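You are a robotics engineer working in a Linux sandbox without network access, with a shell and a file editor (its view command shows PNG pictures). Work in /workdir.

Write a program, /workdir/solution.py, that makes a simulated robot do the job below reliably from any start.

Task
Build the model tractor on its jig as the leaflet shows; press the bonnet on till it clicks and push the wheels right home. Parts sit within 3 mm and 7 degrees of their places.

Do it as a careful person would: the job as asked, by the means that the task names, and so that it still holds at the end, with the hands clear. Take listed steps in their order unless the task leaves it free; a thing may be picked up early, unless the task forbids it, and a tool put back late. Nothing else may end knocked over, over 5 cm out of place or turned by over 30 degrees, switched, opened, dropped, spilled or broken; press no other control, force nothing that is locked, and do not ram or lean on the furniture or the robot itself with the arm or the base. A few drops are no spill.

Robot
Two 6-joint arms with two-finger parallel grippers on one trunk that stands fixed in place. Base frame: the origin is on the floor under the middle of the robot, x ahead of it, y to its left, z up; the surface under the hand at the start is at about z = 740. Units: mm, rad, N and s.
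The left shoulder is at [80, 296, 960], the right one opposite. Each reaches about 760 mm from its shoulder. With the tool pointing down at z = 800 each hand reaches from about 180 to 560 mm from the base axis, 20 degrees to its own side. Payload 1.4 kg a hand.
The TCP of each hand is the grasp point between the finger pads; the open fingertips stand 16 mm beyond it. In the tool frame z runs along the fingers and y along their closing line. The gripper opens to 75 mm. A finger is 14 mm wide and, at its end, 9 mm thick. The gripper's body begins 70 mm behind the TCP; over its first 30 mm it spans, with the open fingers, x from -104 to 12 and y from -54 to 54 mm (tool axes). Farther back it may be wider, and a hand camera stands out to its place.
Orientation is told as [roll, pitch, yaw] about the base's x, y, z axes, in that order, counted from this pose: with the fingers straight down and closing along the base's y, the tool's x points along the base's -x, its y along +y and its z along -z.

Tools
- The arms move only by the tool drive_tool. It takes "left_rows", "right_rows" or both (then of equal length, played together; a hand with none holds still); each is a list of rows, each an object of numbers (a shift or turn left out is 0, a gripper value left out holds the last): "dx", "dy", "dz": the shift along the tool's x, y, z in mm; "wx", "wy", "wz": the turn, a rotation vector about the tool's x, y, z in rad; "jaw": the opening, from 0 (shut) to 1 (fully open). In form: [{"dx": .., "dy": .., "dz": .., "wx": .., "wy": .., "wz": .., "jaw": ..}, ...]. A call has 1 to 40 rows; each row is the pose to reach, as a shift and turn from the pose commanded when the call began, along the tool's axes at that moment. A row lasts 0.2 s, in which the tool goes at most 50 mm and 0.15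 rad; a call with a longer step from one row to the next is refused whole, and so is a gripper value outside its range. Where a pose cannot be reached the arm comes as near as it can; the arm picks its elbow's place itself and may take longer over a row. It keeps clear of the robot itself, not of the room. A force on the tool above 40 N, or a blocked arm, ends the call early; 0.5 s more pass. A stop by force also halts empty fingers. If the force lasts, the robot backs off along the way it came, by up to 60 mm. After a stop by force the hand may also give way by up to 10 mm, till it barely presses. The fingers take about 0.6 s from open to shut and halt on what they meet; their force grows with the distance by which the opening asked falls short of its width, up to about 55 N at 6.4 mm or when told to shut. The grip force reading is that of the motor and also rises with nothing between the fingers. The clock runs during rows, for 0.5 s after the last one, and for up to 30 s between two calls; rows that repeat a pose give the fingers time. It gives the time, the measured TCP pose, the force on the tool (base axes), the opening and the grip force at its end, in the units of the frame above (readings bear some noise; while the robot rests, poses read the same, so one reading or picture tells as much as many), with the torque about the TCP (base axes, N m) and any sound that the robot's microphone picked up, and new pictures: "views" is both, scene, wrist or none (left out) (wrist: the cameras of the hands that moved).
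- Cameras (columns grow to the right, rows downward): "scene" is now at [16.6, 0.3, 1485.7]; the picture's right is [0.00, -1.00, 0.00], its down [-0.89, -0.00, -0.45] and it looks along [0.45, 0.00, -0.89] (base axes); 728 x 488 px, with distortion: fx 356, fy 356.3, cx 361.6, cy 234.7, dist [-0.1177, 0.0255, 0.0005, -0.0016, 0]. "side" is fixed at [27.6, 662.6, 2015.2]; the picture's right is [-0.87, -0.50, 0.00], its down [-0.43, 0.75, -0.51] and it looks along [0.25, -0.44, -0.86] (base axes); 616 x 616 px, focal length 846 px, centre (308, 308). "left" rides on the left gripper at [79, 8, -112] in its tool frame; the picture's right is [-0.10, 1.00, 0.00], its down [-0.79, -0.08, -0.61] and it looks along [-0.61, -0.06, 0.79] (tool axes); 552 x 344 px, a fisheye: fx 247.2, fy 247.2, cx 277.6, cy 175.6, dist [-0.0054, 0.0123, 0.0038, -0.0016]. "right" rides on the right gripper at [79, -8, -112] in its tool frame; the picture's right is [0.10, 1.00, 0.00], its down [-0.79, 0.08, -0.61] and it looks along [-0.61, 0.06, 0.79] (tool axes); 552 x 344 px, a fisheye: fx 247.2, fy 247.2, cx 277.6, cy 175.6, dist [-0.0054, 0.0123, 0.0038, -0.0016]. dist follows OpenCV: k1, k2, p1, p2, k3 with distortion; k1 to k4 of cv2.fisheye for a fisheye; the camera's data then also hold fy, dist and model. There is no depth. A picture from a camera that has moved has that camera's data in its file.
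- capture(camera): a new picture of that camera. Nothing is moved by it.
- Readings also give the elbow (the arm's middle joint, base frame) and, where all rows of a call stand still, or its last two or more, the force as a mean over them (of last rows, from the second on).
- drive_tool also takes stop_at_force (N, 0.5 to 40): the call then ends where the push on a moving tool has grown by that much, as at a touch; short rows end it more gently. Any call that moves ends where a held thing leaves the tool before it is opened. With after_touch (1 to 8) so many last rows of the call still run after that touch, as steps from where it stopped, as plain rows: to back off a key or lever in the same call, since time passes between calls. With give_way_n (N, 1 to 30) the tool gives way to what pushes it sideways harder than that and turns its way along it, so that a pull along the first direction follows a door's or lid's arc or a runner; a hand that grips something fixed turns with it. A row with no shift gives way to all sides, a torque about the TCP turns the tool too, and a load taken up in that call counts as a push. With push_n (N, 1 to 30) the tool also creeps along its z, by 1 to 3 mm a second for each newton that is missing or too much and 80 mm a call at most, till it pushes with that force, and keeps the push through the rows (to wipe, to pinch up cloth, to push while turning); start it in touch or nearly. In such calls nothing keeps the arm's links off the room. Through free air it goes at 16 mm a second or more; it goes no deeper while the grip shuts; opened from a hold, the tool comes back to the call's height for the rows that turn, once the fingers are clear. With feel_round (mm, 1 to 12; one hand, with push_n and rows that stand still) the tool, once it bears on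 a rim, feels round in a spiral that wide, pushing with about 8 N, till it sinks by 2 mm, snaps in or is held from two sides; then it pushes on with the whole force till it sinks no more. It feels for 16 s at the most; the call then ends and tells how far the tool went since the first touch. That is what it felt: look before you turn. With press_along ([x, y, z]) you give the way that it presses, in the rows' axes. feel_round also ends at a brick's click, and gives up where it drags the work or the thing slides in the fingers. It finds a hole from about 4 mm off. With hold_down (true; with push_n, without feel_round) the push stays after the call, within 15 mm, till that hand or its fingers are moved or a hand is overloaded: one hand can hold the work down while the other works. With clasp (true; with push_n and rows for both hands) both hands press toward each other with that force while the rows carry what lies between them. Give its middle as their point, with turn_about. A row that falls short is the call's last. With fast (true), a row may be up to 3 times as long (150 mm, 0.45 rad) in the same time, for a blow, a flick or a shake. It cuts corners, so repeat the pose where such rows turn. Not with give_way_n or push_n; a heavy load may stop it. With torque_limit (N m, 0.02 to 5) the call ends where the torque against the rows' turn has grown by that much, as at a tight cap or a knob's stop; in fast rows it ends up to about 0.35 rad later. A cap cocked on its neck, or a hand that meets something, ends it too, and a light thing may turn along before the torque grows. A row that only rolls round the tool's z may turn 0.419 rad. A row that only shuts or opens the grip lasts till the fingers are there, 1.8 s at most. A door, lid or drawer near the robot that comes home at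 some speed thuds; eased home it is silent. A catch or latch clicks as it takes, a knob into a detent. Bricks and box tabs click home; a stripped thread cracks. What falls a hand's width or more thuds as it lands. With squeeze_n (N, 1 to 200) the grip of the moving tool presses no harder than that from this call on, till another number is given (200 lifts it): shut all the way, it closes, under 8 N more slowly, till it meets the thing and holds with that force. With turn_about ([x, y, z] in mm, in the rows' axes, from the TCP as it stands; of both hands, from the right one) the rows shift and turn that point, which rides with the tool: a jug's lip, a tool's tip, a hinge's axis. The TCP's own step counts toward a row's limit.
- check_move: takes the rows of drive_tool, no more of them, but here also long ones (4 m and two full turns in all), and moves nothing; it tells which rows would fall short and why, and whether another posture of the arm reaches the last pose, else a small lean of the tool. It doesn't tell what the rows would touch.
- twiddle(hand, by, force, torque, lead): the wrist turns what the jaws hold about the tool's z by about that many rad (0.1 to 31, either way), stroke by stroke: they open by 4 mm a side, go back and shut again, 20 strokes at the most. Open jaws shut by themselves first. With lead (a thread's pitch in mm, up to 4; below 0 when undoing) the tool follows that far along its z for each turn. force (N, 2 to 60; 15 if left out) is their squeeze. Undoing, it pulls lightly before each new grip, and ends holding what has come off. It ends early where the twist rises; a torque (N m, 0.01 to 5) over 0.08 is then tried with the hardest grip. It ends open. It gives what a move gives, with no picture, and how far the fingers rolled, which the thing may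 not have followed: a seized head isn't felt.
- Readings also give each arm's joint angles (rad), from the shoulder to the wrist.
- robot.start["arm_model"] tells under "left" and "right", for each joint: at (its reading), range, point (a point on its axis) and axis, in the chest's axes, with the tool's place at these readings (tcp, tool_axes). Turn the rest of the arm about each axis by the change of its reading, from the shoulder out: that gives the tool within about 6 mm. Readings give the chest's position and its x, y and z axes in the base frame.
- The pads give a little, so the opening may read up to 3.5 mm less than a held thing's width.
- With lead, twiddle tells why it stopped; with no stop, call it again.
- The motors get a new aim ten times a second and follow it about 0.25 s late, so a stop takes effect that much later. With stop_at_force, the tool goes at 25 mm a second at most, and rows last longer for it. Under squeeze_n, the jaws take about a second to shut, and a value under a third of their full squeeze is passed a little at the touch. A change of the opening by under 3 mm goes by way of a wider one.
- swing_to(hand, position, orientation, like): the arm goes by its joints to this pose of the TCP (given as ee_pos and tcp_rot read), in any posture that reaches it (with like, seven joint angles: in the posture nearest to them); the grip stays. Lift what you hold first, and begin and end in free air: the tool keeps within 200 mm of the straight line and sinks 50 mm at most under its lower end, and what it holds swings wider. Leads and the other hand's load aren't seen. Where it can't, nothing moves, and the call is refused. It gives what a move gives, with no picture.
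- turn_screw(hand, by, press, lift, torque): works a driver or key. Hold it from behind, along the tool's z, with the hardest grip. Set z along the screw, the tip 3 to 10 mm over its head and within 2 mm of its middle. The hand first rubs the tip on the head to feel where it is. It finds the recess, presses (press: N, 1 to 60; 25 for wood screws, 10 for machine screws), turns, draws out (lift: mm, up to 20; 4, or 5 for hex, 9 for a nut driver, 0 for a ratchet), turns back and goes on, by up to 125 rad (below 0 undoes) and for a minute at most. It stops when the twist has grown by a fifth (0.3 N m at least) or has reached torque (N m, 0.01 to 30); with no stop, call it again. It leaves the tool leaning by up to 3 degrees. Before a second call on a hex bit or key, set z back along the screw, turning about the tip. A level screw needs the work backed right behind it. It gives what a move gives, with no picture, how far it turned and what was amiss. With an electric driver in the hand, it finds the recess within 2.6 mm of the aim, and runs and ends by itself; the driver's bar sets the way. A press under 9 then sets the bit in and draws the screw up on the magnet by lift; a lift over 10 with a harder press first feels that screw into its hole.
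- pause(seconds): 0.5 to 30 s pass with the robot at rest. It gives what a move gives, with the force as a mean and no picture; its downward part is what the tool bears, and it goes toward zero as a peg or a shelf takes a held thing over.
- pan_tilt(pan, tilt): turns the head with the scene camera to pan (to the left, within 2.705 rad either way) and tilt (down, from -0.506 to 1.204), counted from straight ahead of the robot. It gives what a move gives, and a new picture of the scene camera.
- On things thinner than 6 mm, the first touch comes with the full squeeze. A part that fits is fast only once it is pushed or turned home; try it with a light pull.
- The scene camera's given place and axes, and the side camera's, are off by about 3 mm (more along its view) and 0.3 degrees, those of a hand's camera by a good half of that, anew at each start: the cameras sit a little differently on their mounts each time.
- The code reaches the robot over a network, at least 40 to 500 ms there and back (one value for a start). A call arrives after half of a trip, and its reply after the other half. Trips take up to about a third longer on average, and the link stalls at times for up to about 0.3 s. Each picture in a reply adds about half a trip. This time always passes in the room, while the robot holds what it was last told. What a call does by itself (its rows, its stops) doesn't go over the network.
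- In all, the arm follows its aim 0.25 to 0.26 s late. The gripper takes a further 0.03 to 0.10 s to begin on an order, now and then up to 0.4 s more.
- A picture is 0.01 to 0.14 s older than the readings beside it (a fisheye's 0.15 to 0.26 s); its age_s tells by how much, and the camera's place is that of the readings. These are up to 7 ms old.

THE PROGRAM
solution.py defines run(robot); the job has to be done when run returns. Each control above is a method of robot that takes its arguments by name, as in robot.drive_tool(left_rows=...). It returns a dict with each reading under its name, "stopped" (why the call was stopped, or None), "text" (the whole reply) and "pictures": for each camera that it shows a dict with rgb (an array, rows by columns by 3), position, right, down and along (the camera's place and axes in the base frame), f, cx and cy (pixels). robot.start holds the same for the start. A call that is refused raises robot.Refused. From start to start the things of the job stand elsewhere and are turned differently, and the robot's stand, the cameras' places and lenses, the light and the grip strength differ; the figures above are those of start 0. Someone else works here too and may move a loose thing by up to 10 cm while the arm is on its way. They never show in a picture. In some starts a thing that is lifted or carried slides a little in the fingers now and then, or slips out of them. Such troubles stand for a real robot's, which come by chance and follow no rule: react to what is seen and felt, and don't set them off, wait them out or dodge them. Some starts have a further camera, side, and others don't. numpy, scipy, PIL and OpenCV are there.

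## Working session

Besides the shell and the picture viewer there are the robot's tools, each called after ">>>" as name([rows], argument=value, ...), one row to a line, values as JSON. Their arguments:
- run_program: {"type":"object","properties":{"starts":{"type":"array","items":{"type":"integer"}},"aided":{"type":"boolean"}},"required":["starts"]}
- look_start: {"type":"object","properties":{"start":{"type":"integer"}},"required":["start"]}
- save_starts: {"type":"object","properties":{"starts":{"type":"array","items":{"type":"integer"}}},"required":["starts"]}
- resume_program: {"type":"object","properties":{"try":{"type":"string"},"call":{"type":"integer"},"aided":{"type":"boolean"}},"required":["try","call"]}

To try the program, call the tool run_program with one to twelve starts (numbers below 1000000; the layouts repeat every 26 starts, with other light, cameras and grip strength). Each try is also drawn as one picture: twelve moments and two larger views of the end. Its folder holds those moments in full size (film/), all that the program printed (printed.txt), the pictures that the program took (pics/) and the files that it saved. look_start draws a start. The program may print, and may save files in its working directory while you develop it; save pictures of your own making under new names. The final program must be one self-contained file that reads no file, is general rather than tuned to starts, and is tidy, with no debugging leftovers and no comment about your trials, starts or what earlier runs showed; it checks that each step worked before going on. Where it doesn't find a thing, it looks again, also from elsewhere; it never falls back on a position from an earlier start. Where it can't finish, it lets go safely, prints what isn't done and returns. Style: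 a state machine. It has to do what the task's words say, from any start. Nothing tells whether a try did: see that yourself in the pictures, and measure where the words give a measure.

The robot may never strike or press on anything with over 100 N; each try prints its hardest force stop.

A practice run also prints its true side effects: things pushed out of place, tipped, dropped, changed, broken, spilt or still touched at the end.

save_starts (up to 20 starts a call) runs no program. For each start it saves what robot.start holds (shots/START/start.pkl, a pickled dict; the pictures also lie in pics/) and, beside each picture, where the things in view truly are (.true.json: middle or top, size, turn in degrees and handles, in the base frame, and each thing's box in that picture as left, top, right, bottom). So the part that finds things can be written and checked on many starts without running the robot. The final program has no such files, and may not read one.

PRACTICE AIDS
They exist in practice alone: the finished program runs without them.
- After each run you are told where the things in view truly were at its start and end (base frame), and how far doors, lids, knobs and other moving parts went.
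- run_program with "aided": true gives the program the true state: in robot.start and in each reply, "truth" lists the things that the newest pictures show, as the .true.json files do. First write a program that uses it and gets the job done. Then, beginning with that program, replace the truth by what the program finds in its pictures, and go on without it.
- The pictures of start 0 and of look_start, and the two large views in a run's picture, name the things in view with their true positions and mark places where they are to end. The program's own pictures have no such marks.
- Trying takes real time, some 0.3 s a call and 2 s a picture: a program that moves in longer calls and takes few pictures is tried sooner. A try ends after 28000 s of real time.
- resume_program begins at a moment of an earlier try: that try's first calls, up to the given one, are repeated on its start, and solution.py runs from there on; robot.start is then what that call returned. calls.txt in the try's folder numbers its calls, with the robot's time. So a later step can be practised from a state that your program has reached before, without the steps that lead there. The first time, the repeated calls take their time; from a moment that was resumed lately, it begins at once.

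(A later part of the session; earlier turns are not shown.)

View /workdir/v/a.png

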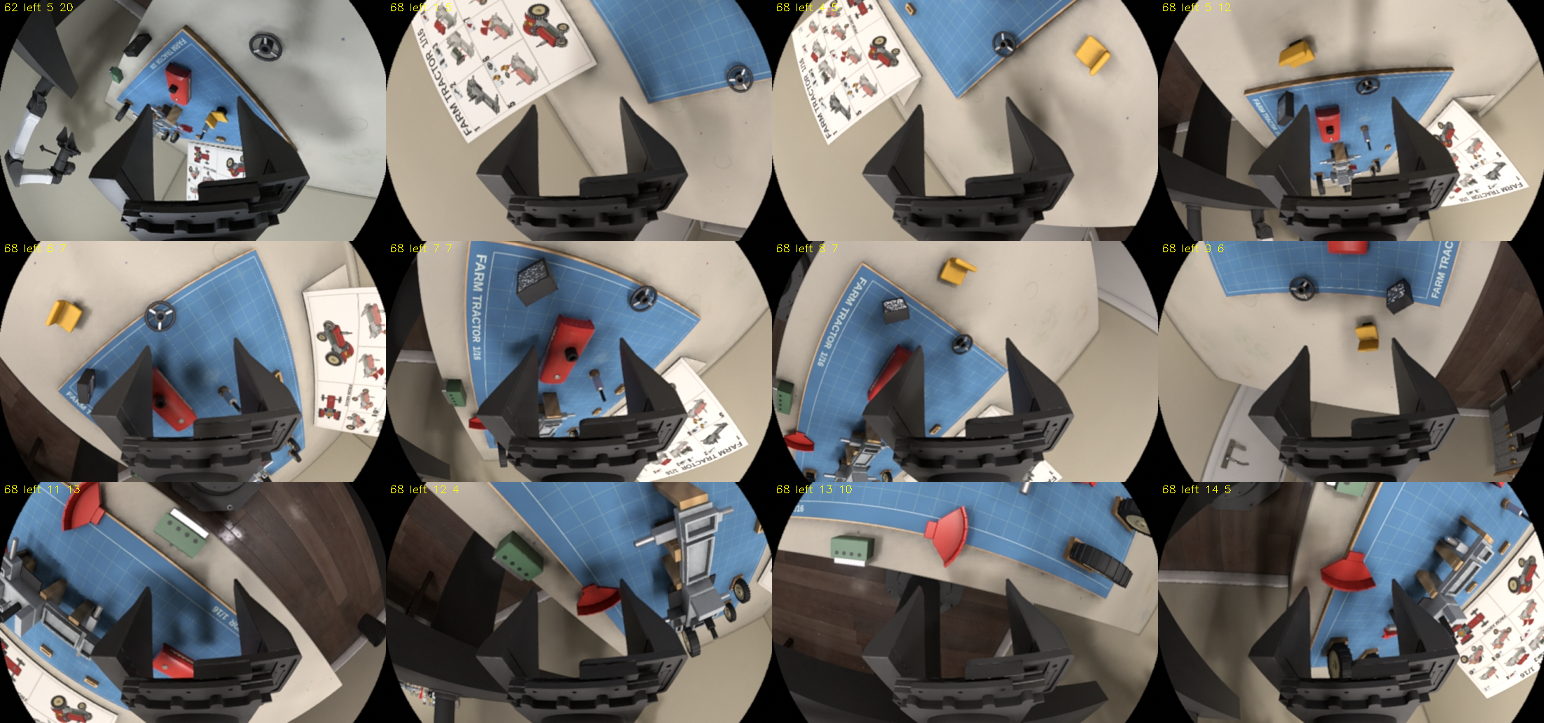

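```bash
cd /workdir && ls -la . src dev && wc -l src/*.py
```

```text
.:
total 132
drwxr-xr-x 10 agent agent  4096 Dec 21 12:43 .
drwxr-xr-x 22 root  root   4096 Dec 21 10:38 ..
drwx------  3 agent agent  4096 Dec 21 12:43 .config
drwxr-xr-x  2 agent agent  4096 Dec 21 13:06 dev
-rw-r--r--  1 agent agent  1059 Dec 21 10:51 mont.py
drwxr-xr-x  2 agent agent  4096 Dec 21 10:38 pics
drwxr-xr-x 40 agent agent  4096 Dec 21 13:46 runs
drwxr-xr-x 42 agent agent  4096 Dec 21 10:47 shots
-rw-r--r--  1 agent agent 83057 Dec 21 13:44 solution.py
drwxr-xr-x  2 agent agent  4096 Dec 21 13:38 src
drwxr-xr-x  3 agent agent  4096 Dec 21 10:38 start0
drwxr-xr-x  2 agent agent  4096 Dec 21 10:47 v

dev:
total 1544
drwxr-xr-x  2 agent agent    4096 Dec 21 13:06 .
drwxr-xr-x 10 agent agent    4096 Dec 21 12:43 ..
-rw-r--r--  1 agent agent    1477 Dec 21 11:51 a0.py
-rw-r--r--  1 agent agent    1184 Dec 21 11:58 chassisP.pkl
-rw-r--r--  1 agent agent    2277 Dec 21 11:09 e1.py
-rw-r--r--  1 agent agent    3194 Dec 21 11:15 e2.py
-rw-r--r--  1 agent agent    3505 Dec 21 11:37 e3.py
-rw-r--r--  1 agent agent    2789 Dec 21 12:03 e4.py
-rw-r--r--  1 agent agent    1408 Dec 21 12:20 e5.py
-rw-r--r--  1 agent agent    2695 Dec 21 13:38 e6.py
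-rw-r--r--  1 agent agent     726 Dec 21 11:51 g1.py
-rw-r--r--  1 agent agent     940 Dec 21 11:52 g2.py
-rw-r--r--  1 agent agent    1332 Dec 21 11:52 g3.py
-rw-r--r--  1 agent agent    1541 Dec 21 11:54 g4.py
-rw-r--r--  1 agent agent  126495 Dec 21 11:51 grip.pkl
-rw-r--r--  1 agent agent    3378 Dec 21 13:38 hooks.py
-rw-r--r--  1 agent agent    4617 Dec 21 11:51 lib.py
-rw-r--r--  1 agent agent    1450 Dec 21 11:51 loc.py
-rw-r--r--  1 agent agent    2231 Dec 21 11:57 m_chassis.py
-rw-r--r--  1 agent agent    5939 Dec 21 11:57 m_parts.py
-rw-r--r--  1 agent agent    4437 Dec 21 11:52 mfit.py
-rw-r--r--  1 agent agent     385 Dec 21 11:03 mk.py
-rw-r--r--  1 agent agent   11777 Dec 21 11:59 partsP.pkl
-rw-r--r--  1 agent agent 1249554 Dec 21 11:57 survey1.pkl
-rw-r--r--  1 agent agent     862 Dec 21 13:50 t.py
-rw-r--r--  1 agent agent     558 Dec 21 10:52 t1.py
-rw-r--r--  1 agent agent     491 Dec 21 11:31 t10.py
-rw-r--r--  1 agent agent     757 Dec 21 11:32 t11.py
-rw-r--r--  1 agent agent     782 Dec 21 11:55 t12.py
-rw-r--r--  1 agent agent     539 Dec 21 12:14 t13.py
-rw-r--r--  1 agent agent     494 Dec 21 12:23 t14.py
-rw-r--r--  1 agent agent     461 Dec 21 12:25 t15.py
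-rw-r--r--  1 agent agent    1005 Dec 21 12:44 t16.py
-rw-r--r--  1 agent agent    1149 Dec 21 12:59 t17.py
-rw-r--r--  1 agent agent     581 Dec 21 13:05 t18.py
-rw-r--r--  1 agent agent     912 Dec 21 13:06 t19.py
-rw-r--r--  1 agent agent    2679 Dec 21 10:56 t2.py
-rw-r--r--  1 agent agent     550 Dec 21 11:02 t3.py
-rw-r--r--  1 agent agent     864 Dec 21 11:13 t4.py
-rw-r--r--  1 agent agent     874 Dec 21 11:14 t5.py
-rw-r--r--  1 agent agent    2050 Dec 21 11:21 t6.py
-rw-r--r--  1 agent agent    2306 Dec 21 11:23 t7.py
-rw-r--r--  1 agent agent    1326 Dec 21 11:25 t8.py
-rw-r--r--  1 agent agent     622 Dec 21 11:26 t9.py
-rw-r--r--  1 agent agent    1792 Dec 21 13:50 world.py
-rw-r--r--  1 agent agent    1759 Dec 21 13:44 x.py

src:
total 108
drwxr-xr-x  2 agent agent  4096 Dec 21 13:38 .
drwxr-xr-x 10 agent agent  4096 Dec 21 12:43 ..
-rw-r--r--  1 agent agent   389 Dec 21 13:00 00_head.py
-rw-r--r--  1 agent agent  4061 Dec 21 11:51 10_geometry.py
-rw-r--r--  1 agent agent  4445 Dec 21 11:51 20_kinematics.py
-rw-r--r--  1 agent agent  3968 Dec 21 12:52 25_calibration.py
-rw-r--r--  1 agent agent  8767 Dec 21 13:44 30_mat.py
-rw-r--r--  1 agent agent  8867 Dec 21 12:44 40_shape.py
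-rw-r--r--  1 agent agent  5989 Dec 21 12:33 45_models.py
-rw-r--r--  1 agent agent  4928 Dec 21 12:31 50_sight.py
-rw-r--r--  1 agent agent  3244 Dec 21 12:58 55_world.py
-rw-r--r--  1 agent agent  7045 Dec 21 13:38 60_arm.py
-rw-r--r--  1 agent agent 11544 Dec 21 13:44 65_cell.py
-rw-r--r--  1 agent agent  7034 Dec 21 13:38 70_plan.py
-rw-r--r--  1 agent agent  7611 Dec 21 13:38 80_hands.py
   13 src/00_head.py
  120 src/10_geometry.py
   92 src/20_kinematics.py
   69 src/25_calibration.py
  176 src/30_mat.py
  166 src/40_shape.py
   93 src/45_models.py
   87 src/50_sight.py
   67 src/55_world.py
  142 src/60_arm.py
  220 src/65_cell.py
  148 src/70_plan.py
  154 src/80_hands.py
 1547 total
```

```bash
cd /workdir && cat src/00_head.py src/10_geometry.py src/20_kinematics.py src/25_calibration.py src/30_mat.py
```

```text
"""Builds the model tractor on its jig, in the order of the leaflet."""
from functools import cached_property, lru_cache, reduce
from types import SimpleNamespace

import cv2
import numpy as np
from scipy import ndimage
from scipy.sparse.csgraph import shortest_path
from scipy.spatial import ConvexHull
from scipy.spatial.transform import Rotation

PIXEL_ORIGIN = -0.5
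FIELD_RANGE = 22.0
# ----------------------------------------------------------------------------------------------
# Poses (4 x 4 matrices, mm) and cameras
# ----------------------------------------------------------------------------------------------
EX, EY, EZ = np.eye(3)
TOOL_DOWN = np.diag([-1.0, 1.0, -1.0])
deg = np.radians


def unit(v):
    v = np.asarray(v, float)
    return v / (np.linalg.norm(v, axis=-1, keepdims=True) + 1e-12)


def size(v):
    return np.linalg.norm(v, axis=-1)


def flip(R):
    return np.swapaxes(R, -1, -2)


def turn(w):
    """Rotation matrices of rotation vectors."""
    w = np.array(w, float)
    return Rotation.from_rotvec(w.reshape(-1, 3)).as_matrix().reshape(w.shape + (3,))


def turn_of(R):
    return Rotation.from_matrix(R[..., :3, :3].reshape(-1, 3, 3)).as_rotvec().reshape(R.shape[:-2] + (3,))


def pose(p=(0, 0, 0), R=np.eye(3)):
    T = np.zeros(np.broadcast_shapes(np.shape(p)[:-1], np.shape(R)[:-2]) + (4, 4))
    T[..., :3, :3], T[..., :3, 3], T[..., 3, 3] = R, p, 1
    return T


def spin(axis, degrees, p=(0, 0, 0)):
    return pose(p, turn(unit(axis) * deg(degrees)[..., None]))


def inv(T):
    R = flip(T[..., :3, :3])
    return pose(-(R @ T[..., :3, 3:])[..., 0], R)


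def apply(T, pts):
    """Points carried by a pose; by a batch of poses, all the points by each."""
    pts = np.asarray(pts, float)
    return pts @ flip(T[..., :3, :3]) + (T[..., None, :3, 3] if pts.ndim > 1 and T.ndim > 2 else T[..., :3, 3])


def nudged(T, d):
    """T shifted by d[:3] and turned by d[3:] about its own origin, both in the outer axes."""
    return pose(T[..., :3, 3] + d[..., :3], turn(d[..., 3:]) @ T[..., :3, :3])


def shifted(T, d):
    return pose(T[..., :3, 3] + d, T[..., :3, :3])


def gap(A, B):
    """The nudge that takes A to B."""
    return np.concatenate([B[..., :3, 3] - A[..., :3, 3], turn_of(B[..., :3, :3] @ flip(A[..., :3, :3]))], -1)


def apart(A, B):
    """Distance (mm) and angle (degrees) between two poses."""
    d = gap(A, B)
    return size(d[..., :3]), np.degrees(size(d[..., 3:]))


def camera_pose(picture):
    axes = np.stack([picture[key] for key in ('right', 'down', 'along')], 1)
    return pose(picture['position'], turn(turn_of(axes)))


class Lens:
    """Maps between camera axes (right, down, along) and pixels."""

    def __init__(self, picture):
        self.f = np.array([picture['f'], picture.get('fy', picture['f'])], float)
        self.c = np.array([picture['cx'], picture['cy']], float) + PIXEL_ORIGIN
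        self.fisheye = picture.get('model') == 'fisheye'
        self.k = np.r_[np.asarray(picture.get('dist', []), float), np.zeros(5)][:5]
        self.height, self.width = picture['rgb'].shape[:2]

    def _bend(self, a):
        k, s = self.k, a * a
        return a * (1 + s * (k[0] + s * (k[1] + s * (k[2] + s * k[3]))))

    def _distort(self, xy):
        k, x, y = self.k, xy[..., 0], xy[..., 1]
        s = np.minimum(x * x + y * y, 3.0)
        g = 1 + s * (k[0] + s * (k[1] + s * k[4]))
        return np.stack([x * g + 2 * k[2] * x * y + k[3] * (s + 2 * x * x),
                         y * g + k[2] * (s + 2 * y * y) + 2 * k[3] * x * y], -1)

    def project(self, p):
        if self.fisheye:
            r = np.hypot(p[..., 0], p[..., 1]) + 1e-9
            a = np.arctan2(r, p[..., 2])
            bent = self._bend(np.minimum(a, 1.3)) + np.maximum(a - 1.3, 0)
            xy = p[..., :2] * (bent / r)[..., None]
        else:
            xy = self._distort(p[..., :2] / np.maximum(p[..., 2:], 1e-3))
        return xy * self.f + self.c

    def rays(self, uv):
        d = (np.asarray(uv, float) - self.c) / self.f
        if self.fisheye:
            r = np.hypot(d[..., 0], d[..., 1]) + 1e-12
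            a = r.copy()
            for _ in range(6):
                a += r - self._bend(a)
            return np.concatenate([d * (np.sin(a) / r)[..., None], np.cos(a)[..., None]], -1)
        xy = d.copy()
        for _ in range(15):
            xy += d - self._distort(xy)
        return unit(np.concatenate([xy, np.ones_like(xy[..., :1])], -1))
# ----------------------------------------------------------------------------------------------
# Kinematics of one arm (base frame)
# ----------------------------------------------------------------------------------------------
JOINTS = [0, 1, 3, 4, 5, 6]


def read_pose(reply, side):
    return pose(reply[side + '_ee_pos'], Rotation.from_euler('xyz', reply[side + '_tcp_rot']).as_matrix() @ TOOL_DOWN)


def cross_matrix(a):
    return np.array([[0, -a[2], a[1]], [a[2], 0, -a[0]], [-a[1], a[0], 0]])


def angle_about(axis, u, v):
    """The turn about the axis that takes u nearest to v."""
    return np.arctan2(np.cross(u, v) @ axis, (u * v).sum(-1) - (u @ axis) * (v @ axis))


def swung(axis, angle, v):
    c, s = np.cos(angle)[..., None], np.sin(angle)[..., None]
    return v * c + np.cross(axis, v) * s + axis * np.asarray(v @ axis)[..., None] * (1 - c)


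class Chain:
    """Forward and inverse kinematics; joint angles may come in batches."""

    def __init__(self, start, side):
        model = start['arm_model'][side]
        chest = pose(start['chest position'], np.array(start['chest axes'], float).T)
        self.at = np.array(model['at'])[JOINTS]
        self.lo, self.hi = np.array(model['range'])[JOINTS].T
        self.axes = unit(np.array(model['axis'])[JOINTS] @ chest[:3, :3].T)
        self.points = apply(chest, np.array(model['point'])[JOINTS])
        self.tool = chest @ pose(model['tcp'], Rotation.from_matrix(np.array(model['tool_axes']).T).as_matrix())
        self.K = [cross_matrix(a) for a in self.axes]

    def frames(self, q):
        """Tool poses, and the joints' axes and points."""
        q = np.asarray(q, float)
        R, p = np.broadcast_to(np.eye(3), q.shape[:-1] + (3, 3)), np.zeros(q.shape[:-1] + (3,))
        axes, points = [], []
        for i, K in enumerate(self.K):
            axes.append(R @ self.axes[i])
            points.append(R @ self.points[i] + p)
            a = (q[..., i] - self.at[i])[..., None, None]
            R = R @ (np.eye(3) + np.sin(a) * K + (1 - np.cos(a)) * (K @ K))
            p = points[-1] - R @ self.points[i]
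        T = np.zeros(q.shape[:-1] + (4, 4))
        T[..., :3, :3], T[..., :3, 3], T[..., 3, 3] = R @ self.tool[:3, :3], R @ self.tool[:3, 3] + p, 1
        return T, np.stack(axes, -2), np.stack(points, -2)

    def fk(self, q):
        return self.frames(q)[0]

    def fk_jacobian(self, q):
        T, axes, points = self.frames(q)
        J = np.concatenate([np.cross(axes, T[..., None, :3, 3] - points), axes], -1)
        return T, np.swapaxes(J, -1, -2)

    def polish(self, goal, q, rounds=4):
        """Newton steps toward one tool pose."""
        for _ in range(rounds):
            T, J = self.fk_jacobian(q)
            q = q + np.linalg.solve(J, gap(T, goal))
        return q

    def ik(self, T):
        """Joint angles for tool poses (elbow up), and each one's margin (rad) to the ends of its travel."""
        a, P = self.axes, self.points
        wrist = P[5] + a[5] * np.dot(P[4] - P[5], a[5])
        W = T[..., :3, :3] @ apply(inv(self.tool), wrist) + T[..., :3, 3]
        d0 = angle_about(a[0], wrist - P[0], W - P[0])
        W = P[0] + swung(a[0], -d0, W - P[0])
        roll = swung(a[0], -d0, T[..., :3, :3] @ (self.tool[:3, :3].T @ a[5]))
        side = swung(a[0], -d0, T[..., :3, :3] @ (self.tool[:3, :3].T @ a[4]))
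        lean = np.cross(a[4], a[5]) @ a[1]
        d4 = np.sign(lean) * (np.arcsin(np.clip(roll @ a[1], -1, 1)) - np.arcsin(a[5] @ a[1]))
        pitch = angle_about(a[1], swung(a[4], d4, a[5]), roll)
        d5 = angle_about(a[5], a[4], swung(a[4], -d4, swung(a[1], -pitch, side)))
        flat = np.eye(3) - np.outer(a[1], a[1])
        reach = (W - swung(a[1], pitch, wrist - P[3]) - P[1]) @ flat
        upper, fore = (P[2] - P[1]) @ flat, (P[3] - P[2]) @ flat
        cosine = ((reach ** 2).sum(-1) - upper @ upper - fore @ fore) / (2 * size(upper) * size(fore))
        bend = np.arccos(np.clip(cosine, -1, 1))
        d2 = bend - angle_about(a[1], upper, fore)
        d1 = angle_about(a[1], upper + swung(a[1], d2, fore), reach)
        q = self.at + np.stack([d0, d1, d2, pitch - d1 - d2, d4, d5], -1)
        middle = (self.lo + self.hi) / 2
        q = (q - middle + np.pi) % (2 * np.pi) - np.pi + middle
        margin = np.minimum(np.minimum(q - self.lo, self.hi - q).min(-1), 0.5 * (bend - 0.25))
        return q, np.minimum(margin, np.minimum(1 - cosine, 1 + cosine) * 20)
class Calibration:
    """Where a hand's camera truly is (board frame) at given joint readings; learns from located pictures."""

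    JOINT_SD = np.array([0.04, 0.01, 0.005, 0.0015, 0.01, 0.01, 0.01])
    RIGID_SD = np.repeat([6.0, 0.012, 2.0, 0.004, 1.5], [3, 3, 3, 3, 2])
    BACKLASH = np.array([3.0, 1.0, 1.0, 1.5, 2.0, 3.0]) * 1e-3
    NOISE = np.diag(np.repeat([0.4, 0.0016], 3) ** 2)

    def __init__(self, chain, mount, board):
        self.chain, self.mount, self.from_base = chain, mount, inv(board)
        self.terms = np.zeros(6 * len(self.JOINT_SD) + len(self.RIGID_SD))
        self.doubt = np.eye(len(self.terms))
        self.samples, self.rest = [], np.zeros(6)

    @property
    def backlash(self):
        learnt = self.terms[:-len(self.RIGID_SD)].reshape(6, -1)[:, 3] * self.JOINT_SD[3]
        return np.maximum(self.BACKLASH - learnt, 3e-4)

    def model(self, q, slack):
        """Camera poses, their slopes for the joints and for the rigid terms, and the joint terms' factors."""
        T, axes, points = self.chain.frames(q)
        load = np.cross(axes, apply(T, (-40, 0, -110))[..., None, :] - points)[..., 2]
        for joint, end, weight in ((1, 2, 1.5), (1, 3, 1.0), (2, 3, 1.0)):
            load[..., joint] += weight * np.cross(axes[..., joint, :], points[..., end, :] - points[..., joint, :])[..., 2]
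        factors = np.stack([np.ones_like(q), load / 100, np.tanh(load / 5), slack + 0 * q, q - self.chain.at,
                            np.sin(q), np.cos(q)], -1) * self.JOINT_SD
        offsets = (factors * self.terms[:-len(self.RIGID_SD)].reshape(6, -1)).sum(-1) - self.BACKLASH * slack
        T, axes, points = self.chain.frames(q + offsets)
        R = self.from_base[:3, :3]
        cam, axes, points = self.from_base @ T @ self.mount, axes @ R.T, apply(self.from_base, points)
        eye = cam[..., None, :3, 3]
        J = flip(np.concatenate([np.cross(axes, eye - points), axes], -1))
        rigid = np.zeros(J.shape[:-1] + self.RIGID_SD.shape)
        rigid[..., :6] = np.eye(6)
        rigid[..., :3, 3:6] = flip(np.cross(np.eye(3), eye - points[..., :1, :]))
        rigid[..., :3, 6:9] = rigid[..., 3:, 9:12] = cam[..., :3, :3]
        rigid[..., :3, 12:] = flip(unit(np.diff(points[..., 1:4, :], axis=-2)))
        rigid *= self.RIGID_SD
        return nudged(cam, rigid @ self.terms[-len(self.RIGID_SD):]), J, rigid, factors

    def slopes(self, q, slack):
        """Camera poses, and their slopes for all the learnt terms."""
        cam, J, rigid, factors = self.model(q, slack)
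        return cam, np.concatenate([(J[..., None] * factors[..., None, :, :]).reshape(J.shape[:-1] + (-1,)), rigid], -1)

    def camera(self, q, slack):
        """The model, put right near the posture of the last picture."""
        cam, J = self.model(q, slack)[:2]
        if self.samples:
            cam = nudged(cam, self.rest * np.exp(-8 * ((q - self.samples[-1][0]) ** 2).sum(-1, keepdims=True)))
        return cam, J

    def spread(self, q, slack):
        slopes = self.slopes(q, slack)[1]
        return slopes @ self.doubt @ slopes.T + self.NOISE

    def learn(self, q, slack, cam, information):
        weight = np.linalg.inv(self.NOISE + np.linalg.inv(information + 1e-6 * np.eye(6)))
        self.samples = self.samples[-119:] + [(q, slack, cam, weight)]
        qs, slacks, cams, weights = map(np.array, zip(*self.samples))
        for _ in range(3 if len(qs) < 6 else 1):
            guess, slopes = self.slopes(qs, slacks)
            miss = gap(guess, cams)
            odd = np.einsum('ni,nij,nj->n', miss, weights, miss) * (len(qs) > 12)
            pull = (weights @ slopes / np.sqrt(np.maximum(odd / 25, 1))[:, None, None]).reshape(-1, len(self.terms))
            self.doubt = np.linalg.inv(pull.T @ slopes.reshape(pull.shape) + np.eye(len(self.terms)))
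            self.terms = self.terms + self.doubt @ (pull.T @ miss.ravel() - self.terms)
        self.rest = gap(self.model(q, slack)[0], cam)
# ----------------------------------------------------------------------------------------------
# The mat: its printed grid tells where a camera is. Board frame: origin on the mat under the
# middle of the chassis, x across the tractor (away from the robot), y toward its nose, z up.
# ----------------------------------------------------------------------------------------------
MAT_LO, MAT_HI = np.array([-123.0, -308.5]), np.array([194.0, 308.5])
HALF_ROW = np.array([10.22, 29.46, 49.86, 69.15, 89.6, 108.89, 129.33, 148.63, 169.07, 188.31, 208.76, 228, 248.45,
                     267.79, 288.13, 300.16])
LINES = (np.array([-103.38, -83.81, -63.74, -44.21, -24.09, -4.77, 15.36, 34.93, 55, 74.47, 94.55, 114.12, 134.19,
                   153.56, 173.74, 185.78]),
         np.r_[-HALF_ROW[::-1], HALF_ROW])
PITCH = (19.8, 19.86)
MAT_MARKS = np.array([(x, y, 0) for x in range(-100, 190, 40) for y in range(-280, 290, 40)
                      if abs(x) > 40 or abs(y) > 100], float)


def blueness(rgb):
    f = cv2.GaussianBlur(rgb.astype(np.float32), (0, 0), 0.8)
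    return (f[..., 2] - f[..., 0]) / (f.sum(-1) + 25)


def mat_mask(rgb):
    b = blueness(rgb)
    strong = b[b > 0.12]
    level = np.median(strong) if strong.size > 200 else 0.24
    return b > 0.55 * level


def ridge_points(rgb, mask):
    """Middles and directions of the thin light lines on the mat."""
    inside = cv2.morphologyEx(mask.astype(np.uint8), cv2.MORPH_CLOSE, np.ones((3, 3), np.uint8))
    inside = cv2.erode(inside, np.ones((7, 7), np.uint8)) > 0
    g = np.log(cv2.GaussianBlur(rgb[..., :2].astype(np.float32).mean(-1), (0, 0), 1.0) + 8)
    gy, gx = np.gradient(g)
    xx, yy, xy = (cv2.Sobel(g, cv2.CV_32F, a, b, ksize=3) / 4 for a, b in ((2, 0), (0, 2), (1, 1)))
    strength = np.hypot((xx - yy) / 2, xy) - (xx + yy) / 2
    a, b = (cv2.GaussianBlur(m * strength, (0, 0), 1.8) for m in (yy - xx, -2 * xy))
    angle = 0.5 * np.arctan2(b, a)
    nx, ny = np.cos(angle), np.sin(angle)
    curve = xx * nx * nx + 2 * xy * nx * ny + yy * ny * ny
    t = -(gx * nx + gy * ny) / np.minimum(curve, -1e-6)
    floor = max(0.006, 1.5 * np.median(np.abs(curve[inside]))) if inside.any() else 1
    v, u = np.nonzero(inside & (curve < -floor) & (np.abs(t * nx) <= 0.55) & (np.abs(t * ny) <= 0.55))
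    n = np.stack([nx[v, u], ny[v, u]], 1).astype(float)
    return np.stack([u, v], 1) + n * t[v, u, None], n[:, ::-1] * [1, -1]


def on_plane(cam, rays, z=0.0):
    d = rays @ cam[:3, :3].T
    return cam[:3, 3] + d * ((z - cam[2, 3]) / np.minimum(d[..., 2], -1e-3))[..., None]


class Grid:
    """The grid lines that one picture shows."""

    def __init__(self, rgb, lens):
        self.mask = mat_mask(rgb)
        uv, along = ridge_points(rgb, self.mask)
        self.f = lens.f[0]
        self.rays = lens.rays(uv)
        self.planes = unit(np.cross(self.rays, lens.rays(uv + along)))

    def families(self, cam):
        """For each line piece: the board coordinate that is constant along it, and whether it is usable."""
        n = self.planes @ cam[:3, :3].T
        d = self.rays @ cam[:3, :3].T
        slant = np.abs(n[:, :2]) / np.sqrt(1 - d[:, :2] ** 2)
        return slant.argmax(1), (slant.min(1) < 0.35) & (d[:, 2] < -0.3)

    def search(self, cam, span):
        """Turns (by up to span degrees) and shifts of the camera at which the lines repeat as printed."""
        k, ok = self.families(cam)
        d = self.rays @ cam[:3, :3].T
        steps = deg(np.arange(-span, span + 0.1, 1.5))
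        turns = np.stack(np.meshgrid(steps, steps, steps), -1).reshape(-1, 3)
        Rs = Rotation.from_rotvec(turns).as_matrix().astype(np.float32)
        heights = cam[2, 3] * (1 + 0.016 * np.arange(-1, 1.01, 1 / max(2, round(65 * (4 + span) / cam[2, 3])))
                               * max(2, round(65 * (4 + span) / cam[2, 3])))
        sums = []
        for a in (0, 1):
            mine = np.nonzero(ok & (k == a))[0]
            if len(mine) < 15:
                return []
            mine = mine[np.argsort(d[mine, 2])][:max(150, int(0.75 * len(mine)))]
            q = Rs @ d[mine[::max(1, len(mine) // 200)]].T.astype(np.float32)
            wave = (q[:, a] / -q[:, 2])[:, None] * (2 * np.pi / PITCH[a] * heights).astype(np.float32)[:, None]
            sums.append(np.cos(wave).mean(-1) + 1j * np.sin(wave).mean(-1))
        score = np.abs(sums[0]) + np.abs(sums[1])
        found = []
        for i in np.argsort(-score.max(1))[:3]:
            j = score[i].argmax()
            step = [0, 0, heights[j] - cam[2, 3]]
            for a in (0, 1):
                printed = np.exp(2j * np.pi / PITCH[a] * (LINES[a][1:-1] - cam[a, 3])).sum()
                step[a] = np.angle(printed * np.conj(sums[a][i, j])) / (2 * np.pi) * PITCH[a]
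            found.append(nudged(cam, np.r_[step, turns[i]]))
        return found

    def terms(self, cam, width):
        """Misses (px) of the line pieces, their slopes for a nudge of the camera, and their weights."""
        k, ok = self.families(cam)
        p = on_plane(cam, self.rays)
        at = p[np.arange(len(p)), k]
        for a in (0, 1):
            lines = LINES[a]
            at[k == a] = lines[np.searchsorted((lines[1:] + lines[:-1]) / 2, at[k == a])]
            ok &= (p[:, a] > lines[0] - 3) & (p[:, a] < lines[-1] + 3)
        k, at, d = k[ok], at[ok], self.rays[ok] @ cam[:3, :3].T
        across = np.eye(3)[k]
        v = across * (at - cam[k, 3])[:, None] - EZ * cam[2, 3]
        n = np.cross(np.eye(3)[1 - k], v)
        n = unit(n)
        e = self.f * (n * d).sum(1)
        reach = cam[2, 3] / -d[:, 2]
        J = self.f * np.hstack([n / reach[:, None], np.cross(d, n)])
        return e, J, np.maximum(1 - (e / width) ** 2, 0) ** 2

    def settle(self, cam, widths=(5, 4, 3, 2.5, 2, 1.5, 1.5)):
        """Fits the camera to the lines. Gives its pose, the weight of the support and its information."""
        damp = np.diag([0.02] * 3 + [500.0] * 3)
        for width in widths:
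            e, J, w = self.terms(cam, width)
            H = (J.T * w) @ J
            cam = nudged(cam, -np.linalg.solve(H + damp, (J.T * w) @ e))
        return cam, float(w.sum()), H


def outline_score(mask, lens, cam):
    """How well the blue of a picture keeps to the mat's outline."""
    v, u = np.mgrid[2:lens.height:4, 2:lens.width:4].reshape(2, -1)
    p = on_plane(cam, lens.rays(np.stack([u, v], 1)[mask[v, u]]))[:, :2]
    beyond = np.maximum(MAT_LO - p, p - MAT_HI).max(1)
    return -float((beyond > 2).sum())


def locate_camera(rgb, lens, guess, spread):
    """The camera's pose and its information from the grid, given a guess with its covariance; None if unsure."""
    grid = Grid(rgb, lens)
    if len(grid.rays) < 150:
        return None
    shift_sd, turn_sd = (np.sqrt(np.linalg.eigvalsh(block)[-1]) for block in (spread[:3, :3], spread[3:, 3:]))
    starts = [guess] if shift_sd < 2.5 else []
    if shift_sd > 0.9:
        starts += grid.search(guess, 1.5 * min(5, round(np.degrees(turn_sd) * 1.6 + 1)))
    if not starts:
        return None
    cam, support, H = max((grid.settle(start) for start in starts), key=lambda fit: fit[1])
    if shift_sd > 4:
        cells = [shifted(cam, (i * PITCH[0], j * PITCH[1], 0)) for i in range(-2, 3) for j in range(-2, 3)]
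        fits = [grid.settle(cell, (2.5, 1.5)) for cell in cells]
        odds = [fit[1] / 20 + outline_score(grid.mask, lens, fit[0]) / 2
                - gap(guess, fit[0]) @ np.linalg.solve(spread, gap(guess, fit[0])) / 2 for fit in fits]
        cam, support, H = grid.settle(fits[np.argmax(odds)][0], (1.5, 1.5))
    miss = gap(guess, cam)
    H = H / 4
    if support < max(100, 0.3 * len(grid.terms(cam, 1.5)[0])):
        return None
    if miss @ np.linalg.solve(spread + np.linalg.inv(H + 1e-6 * np.eye(6)), miss) > 250:
        return None
    return cam, H


def find_board(picture, height):
    """The board's pose in the base frame from a picture that shows the whole mat, or None."""
    mask = cv2.morphologyEx(mat_mask(picture['rgb']).astype(np.uint8), cv2.MORPH_OPEN, np.ones((3, 3), np.uint8))
    outlines = cv2.findContours(mask, cv2.RETR_EXTERNAL, cv2.CHAIN_APPROX_NONE)[0]
    if not outlines:
        return None
    cam, rays = camera_pose(picture), Lens(picture).rays(max(outlines, key=cv2.contourArea)[:, 0])
    for _ in range(2):
        middle, sides, angle = cv2.minAreaRect(on_plane(cam, rays, height)[:, :2].astype(np.float32))
        scale = (MAT_HI - MAT_LO) / (np.sort(sides) + 1)
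        if np.abs(scale - 1).max() > 0.04:
            return None
        board = spin(EZ, (angle + 90 * (sides[0] > sides[1]) + 90) % 180 - 90, (*middle, height))
        height = cam[2, 3] + (height - cam[2, 3]) * scale[1]
    return board @ pose((*-(MAT_LO + MAT_HI) / 2, 0))
```

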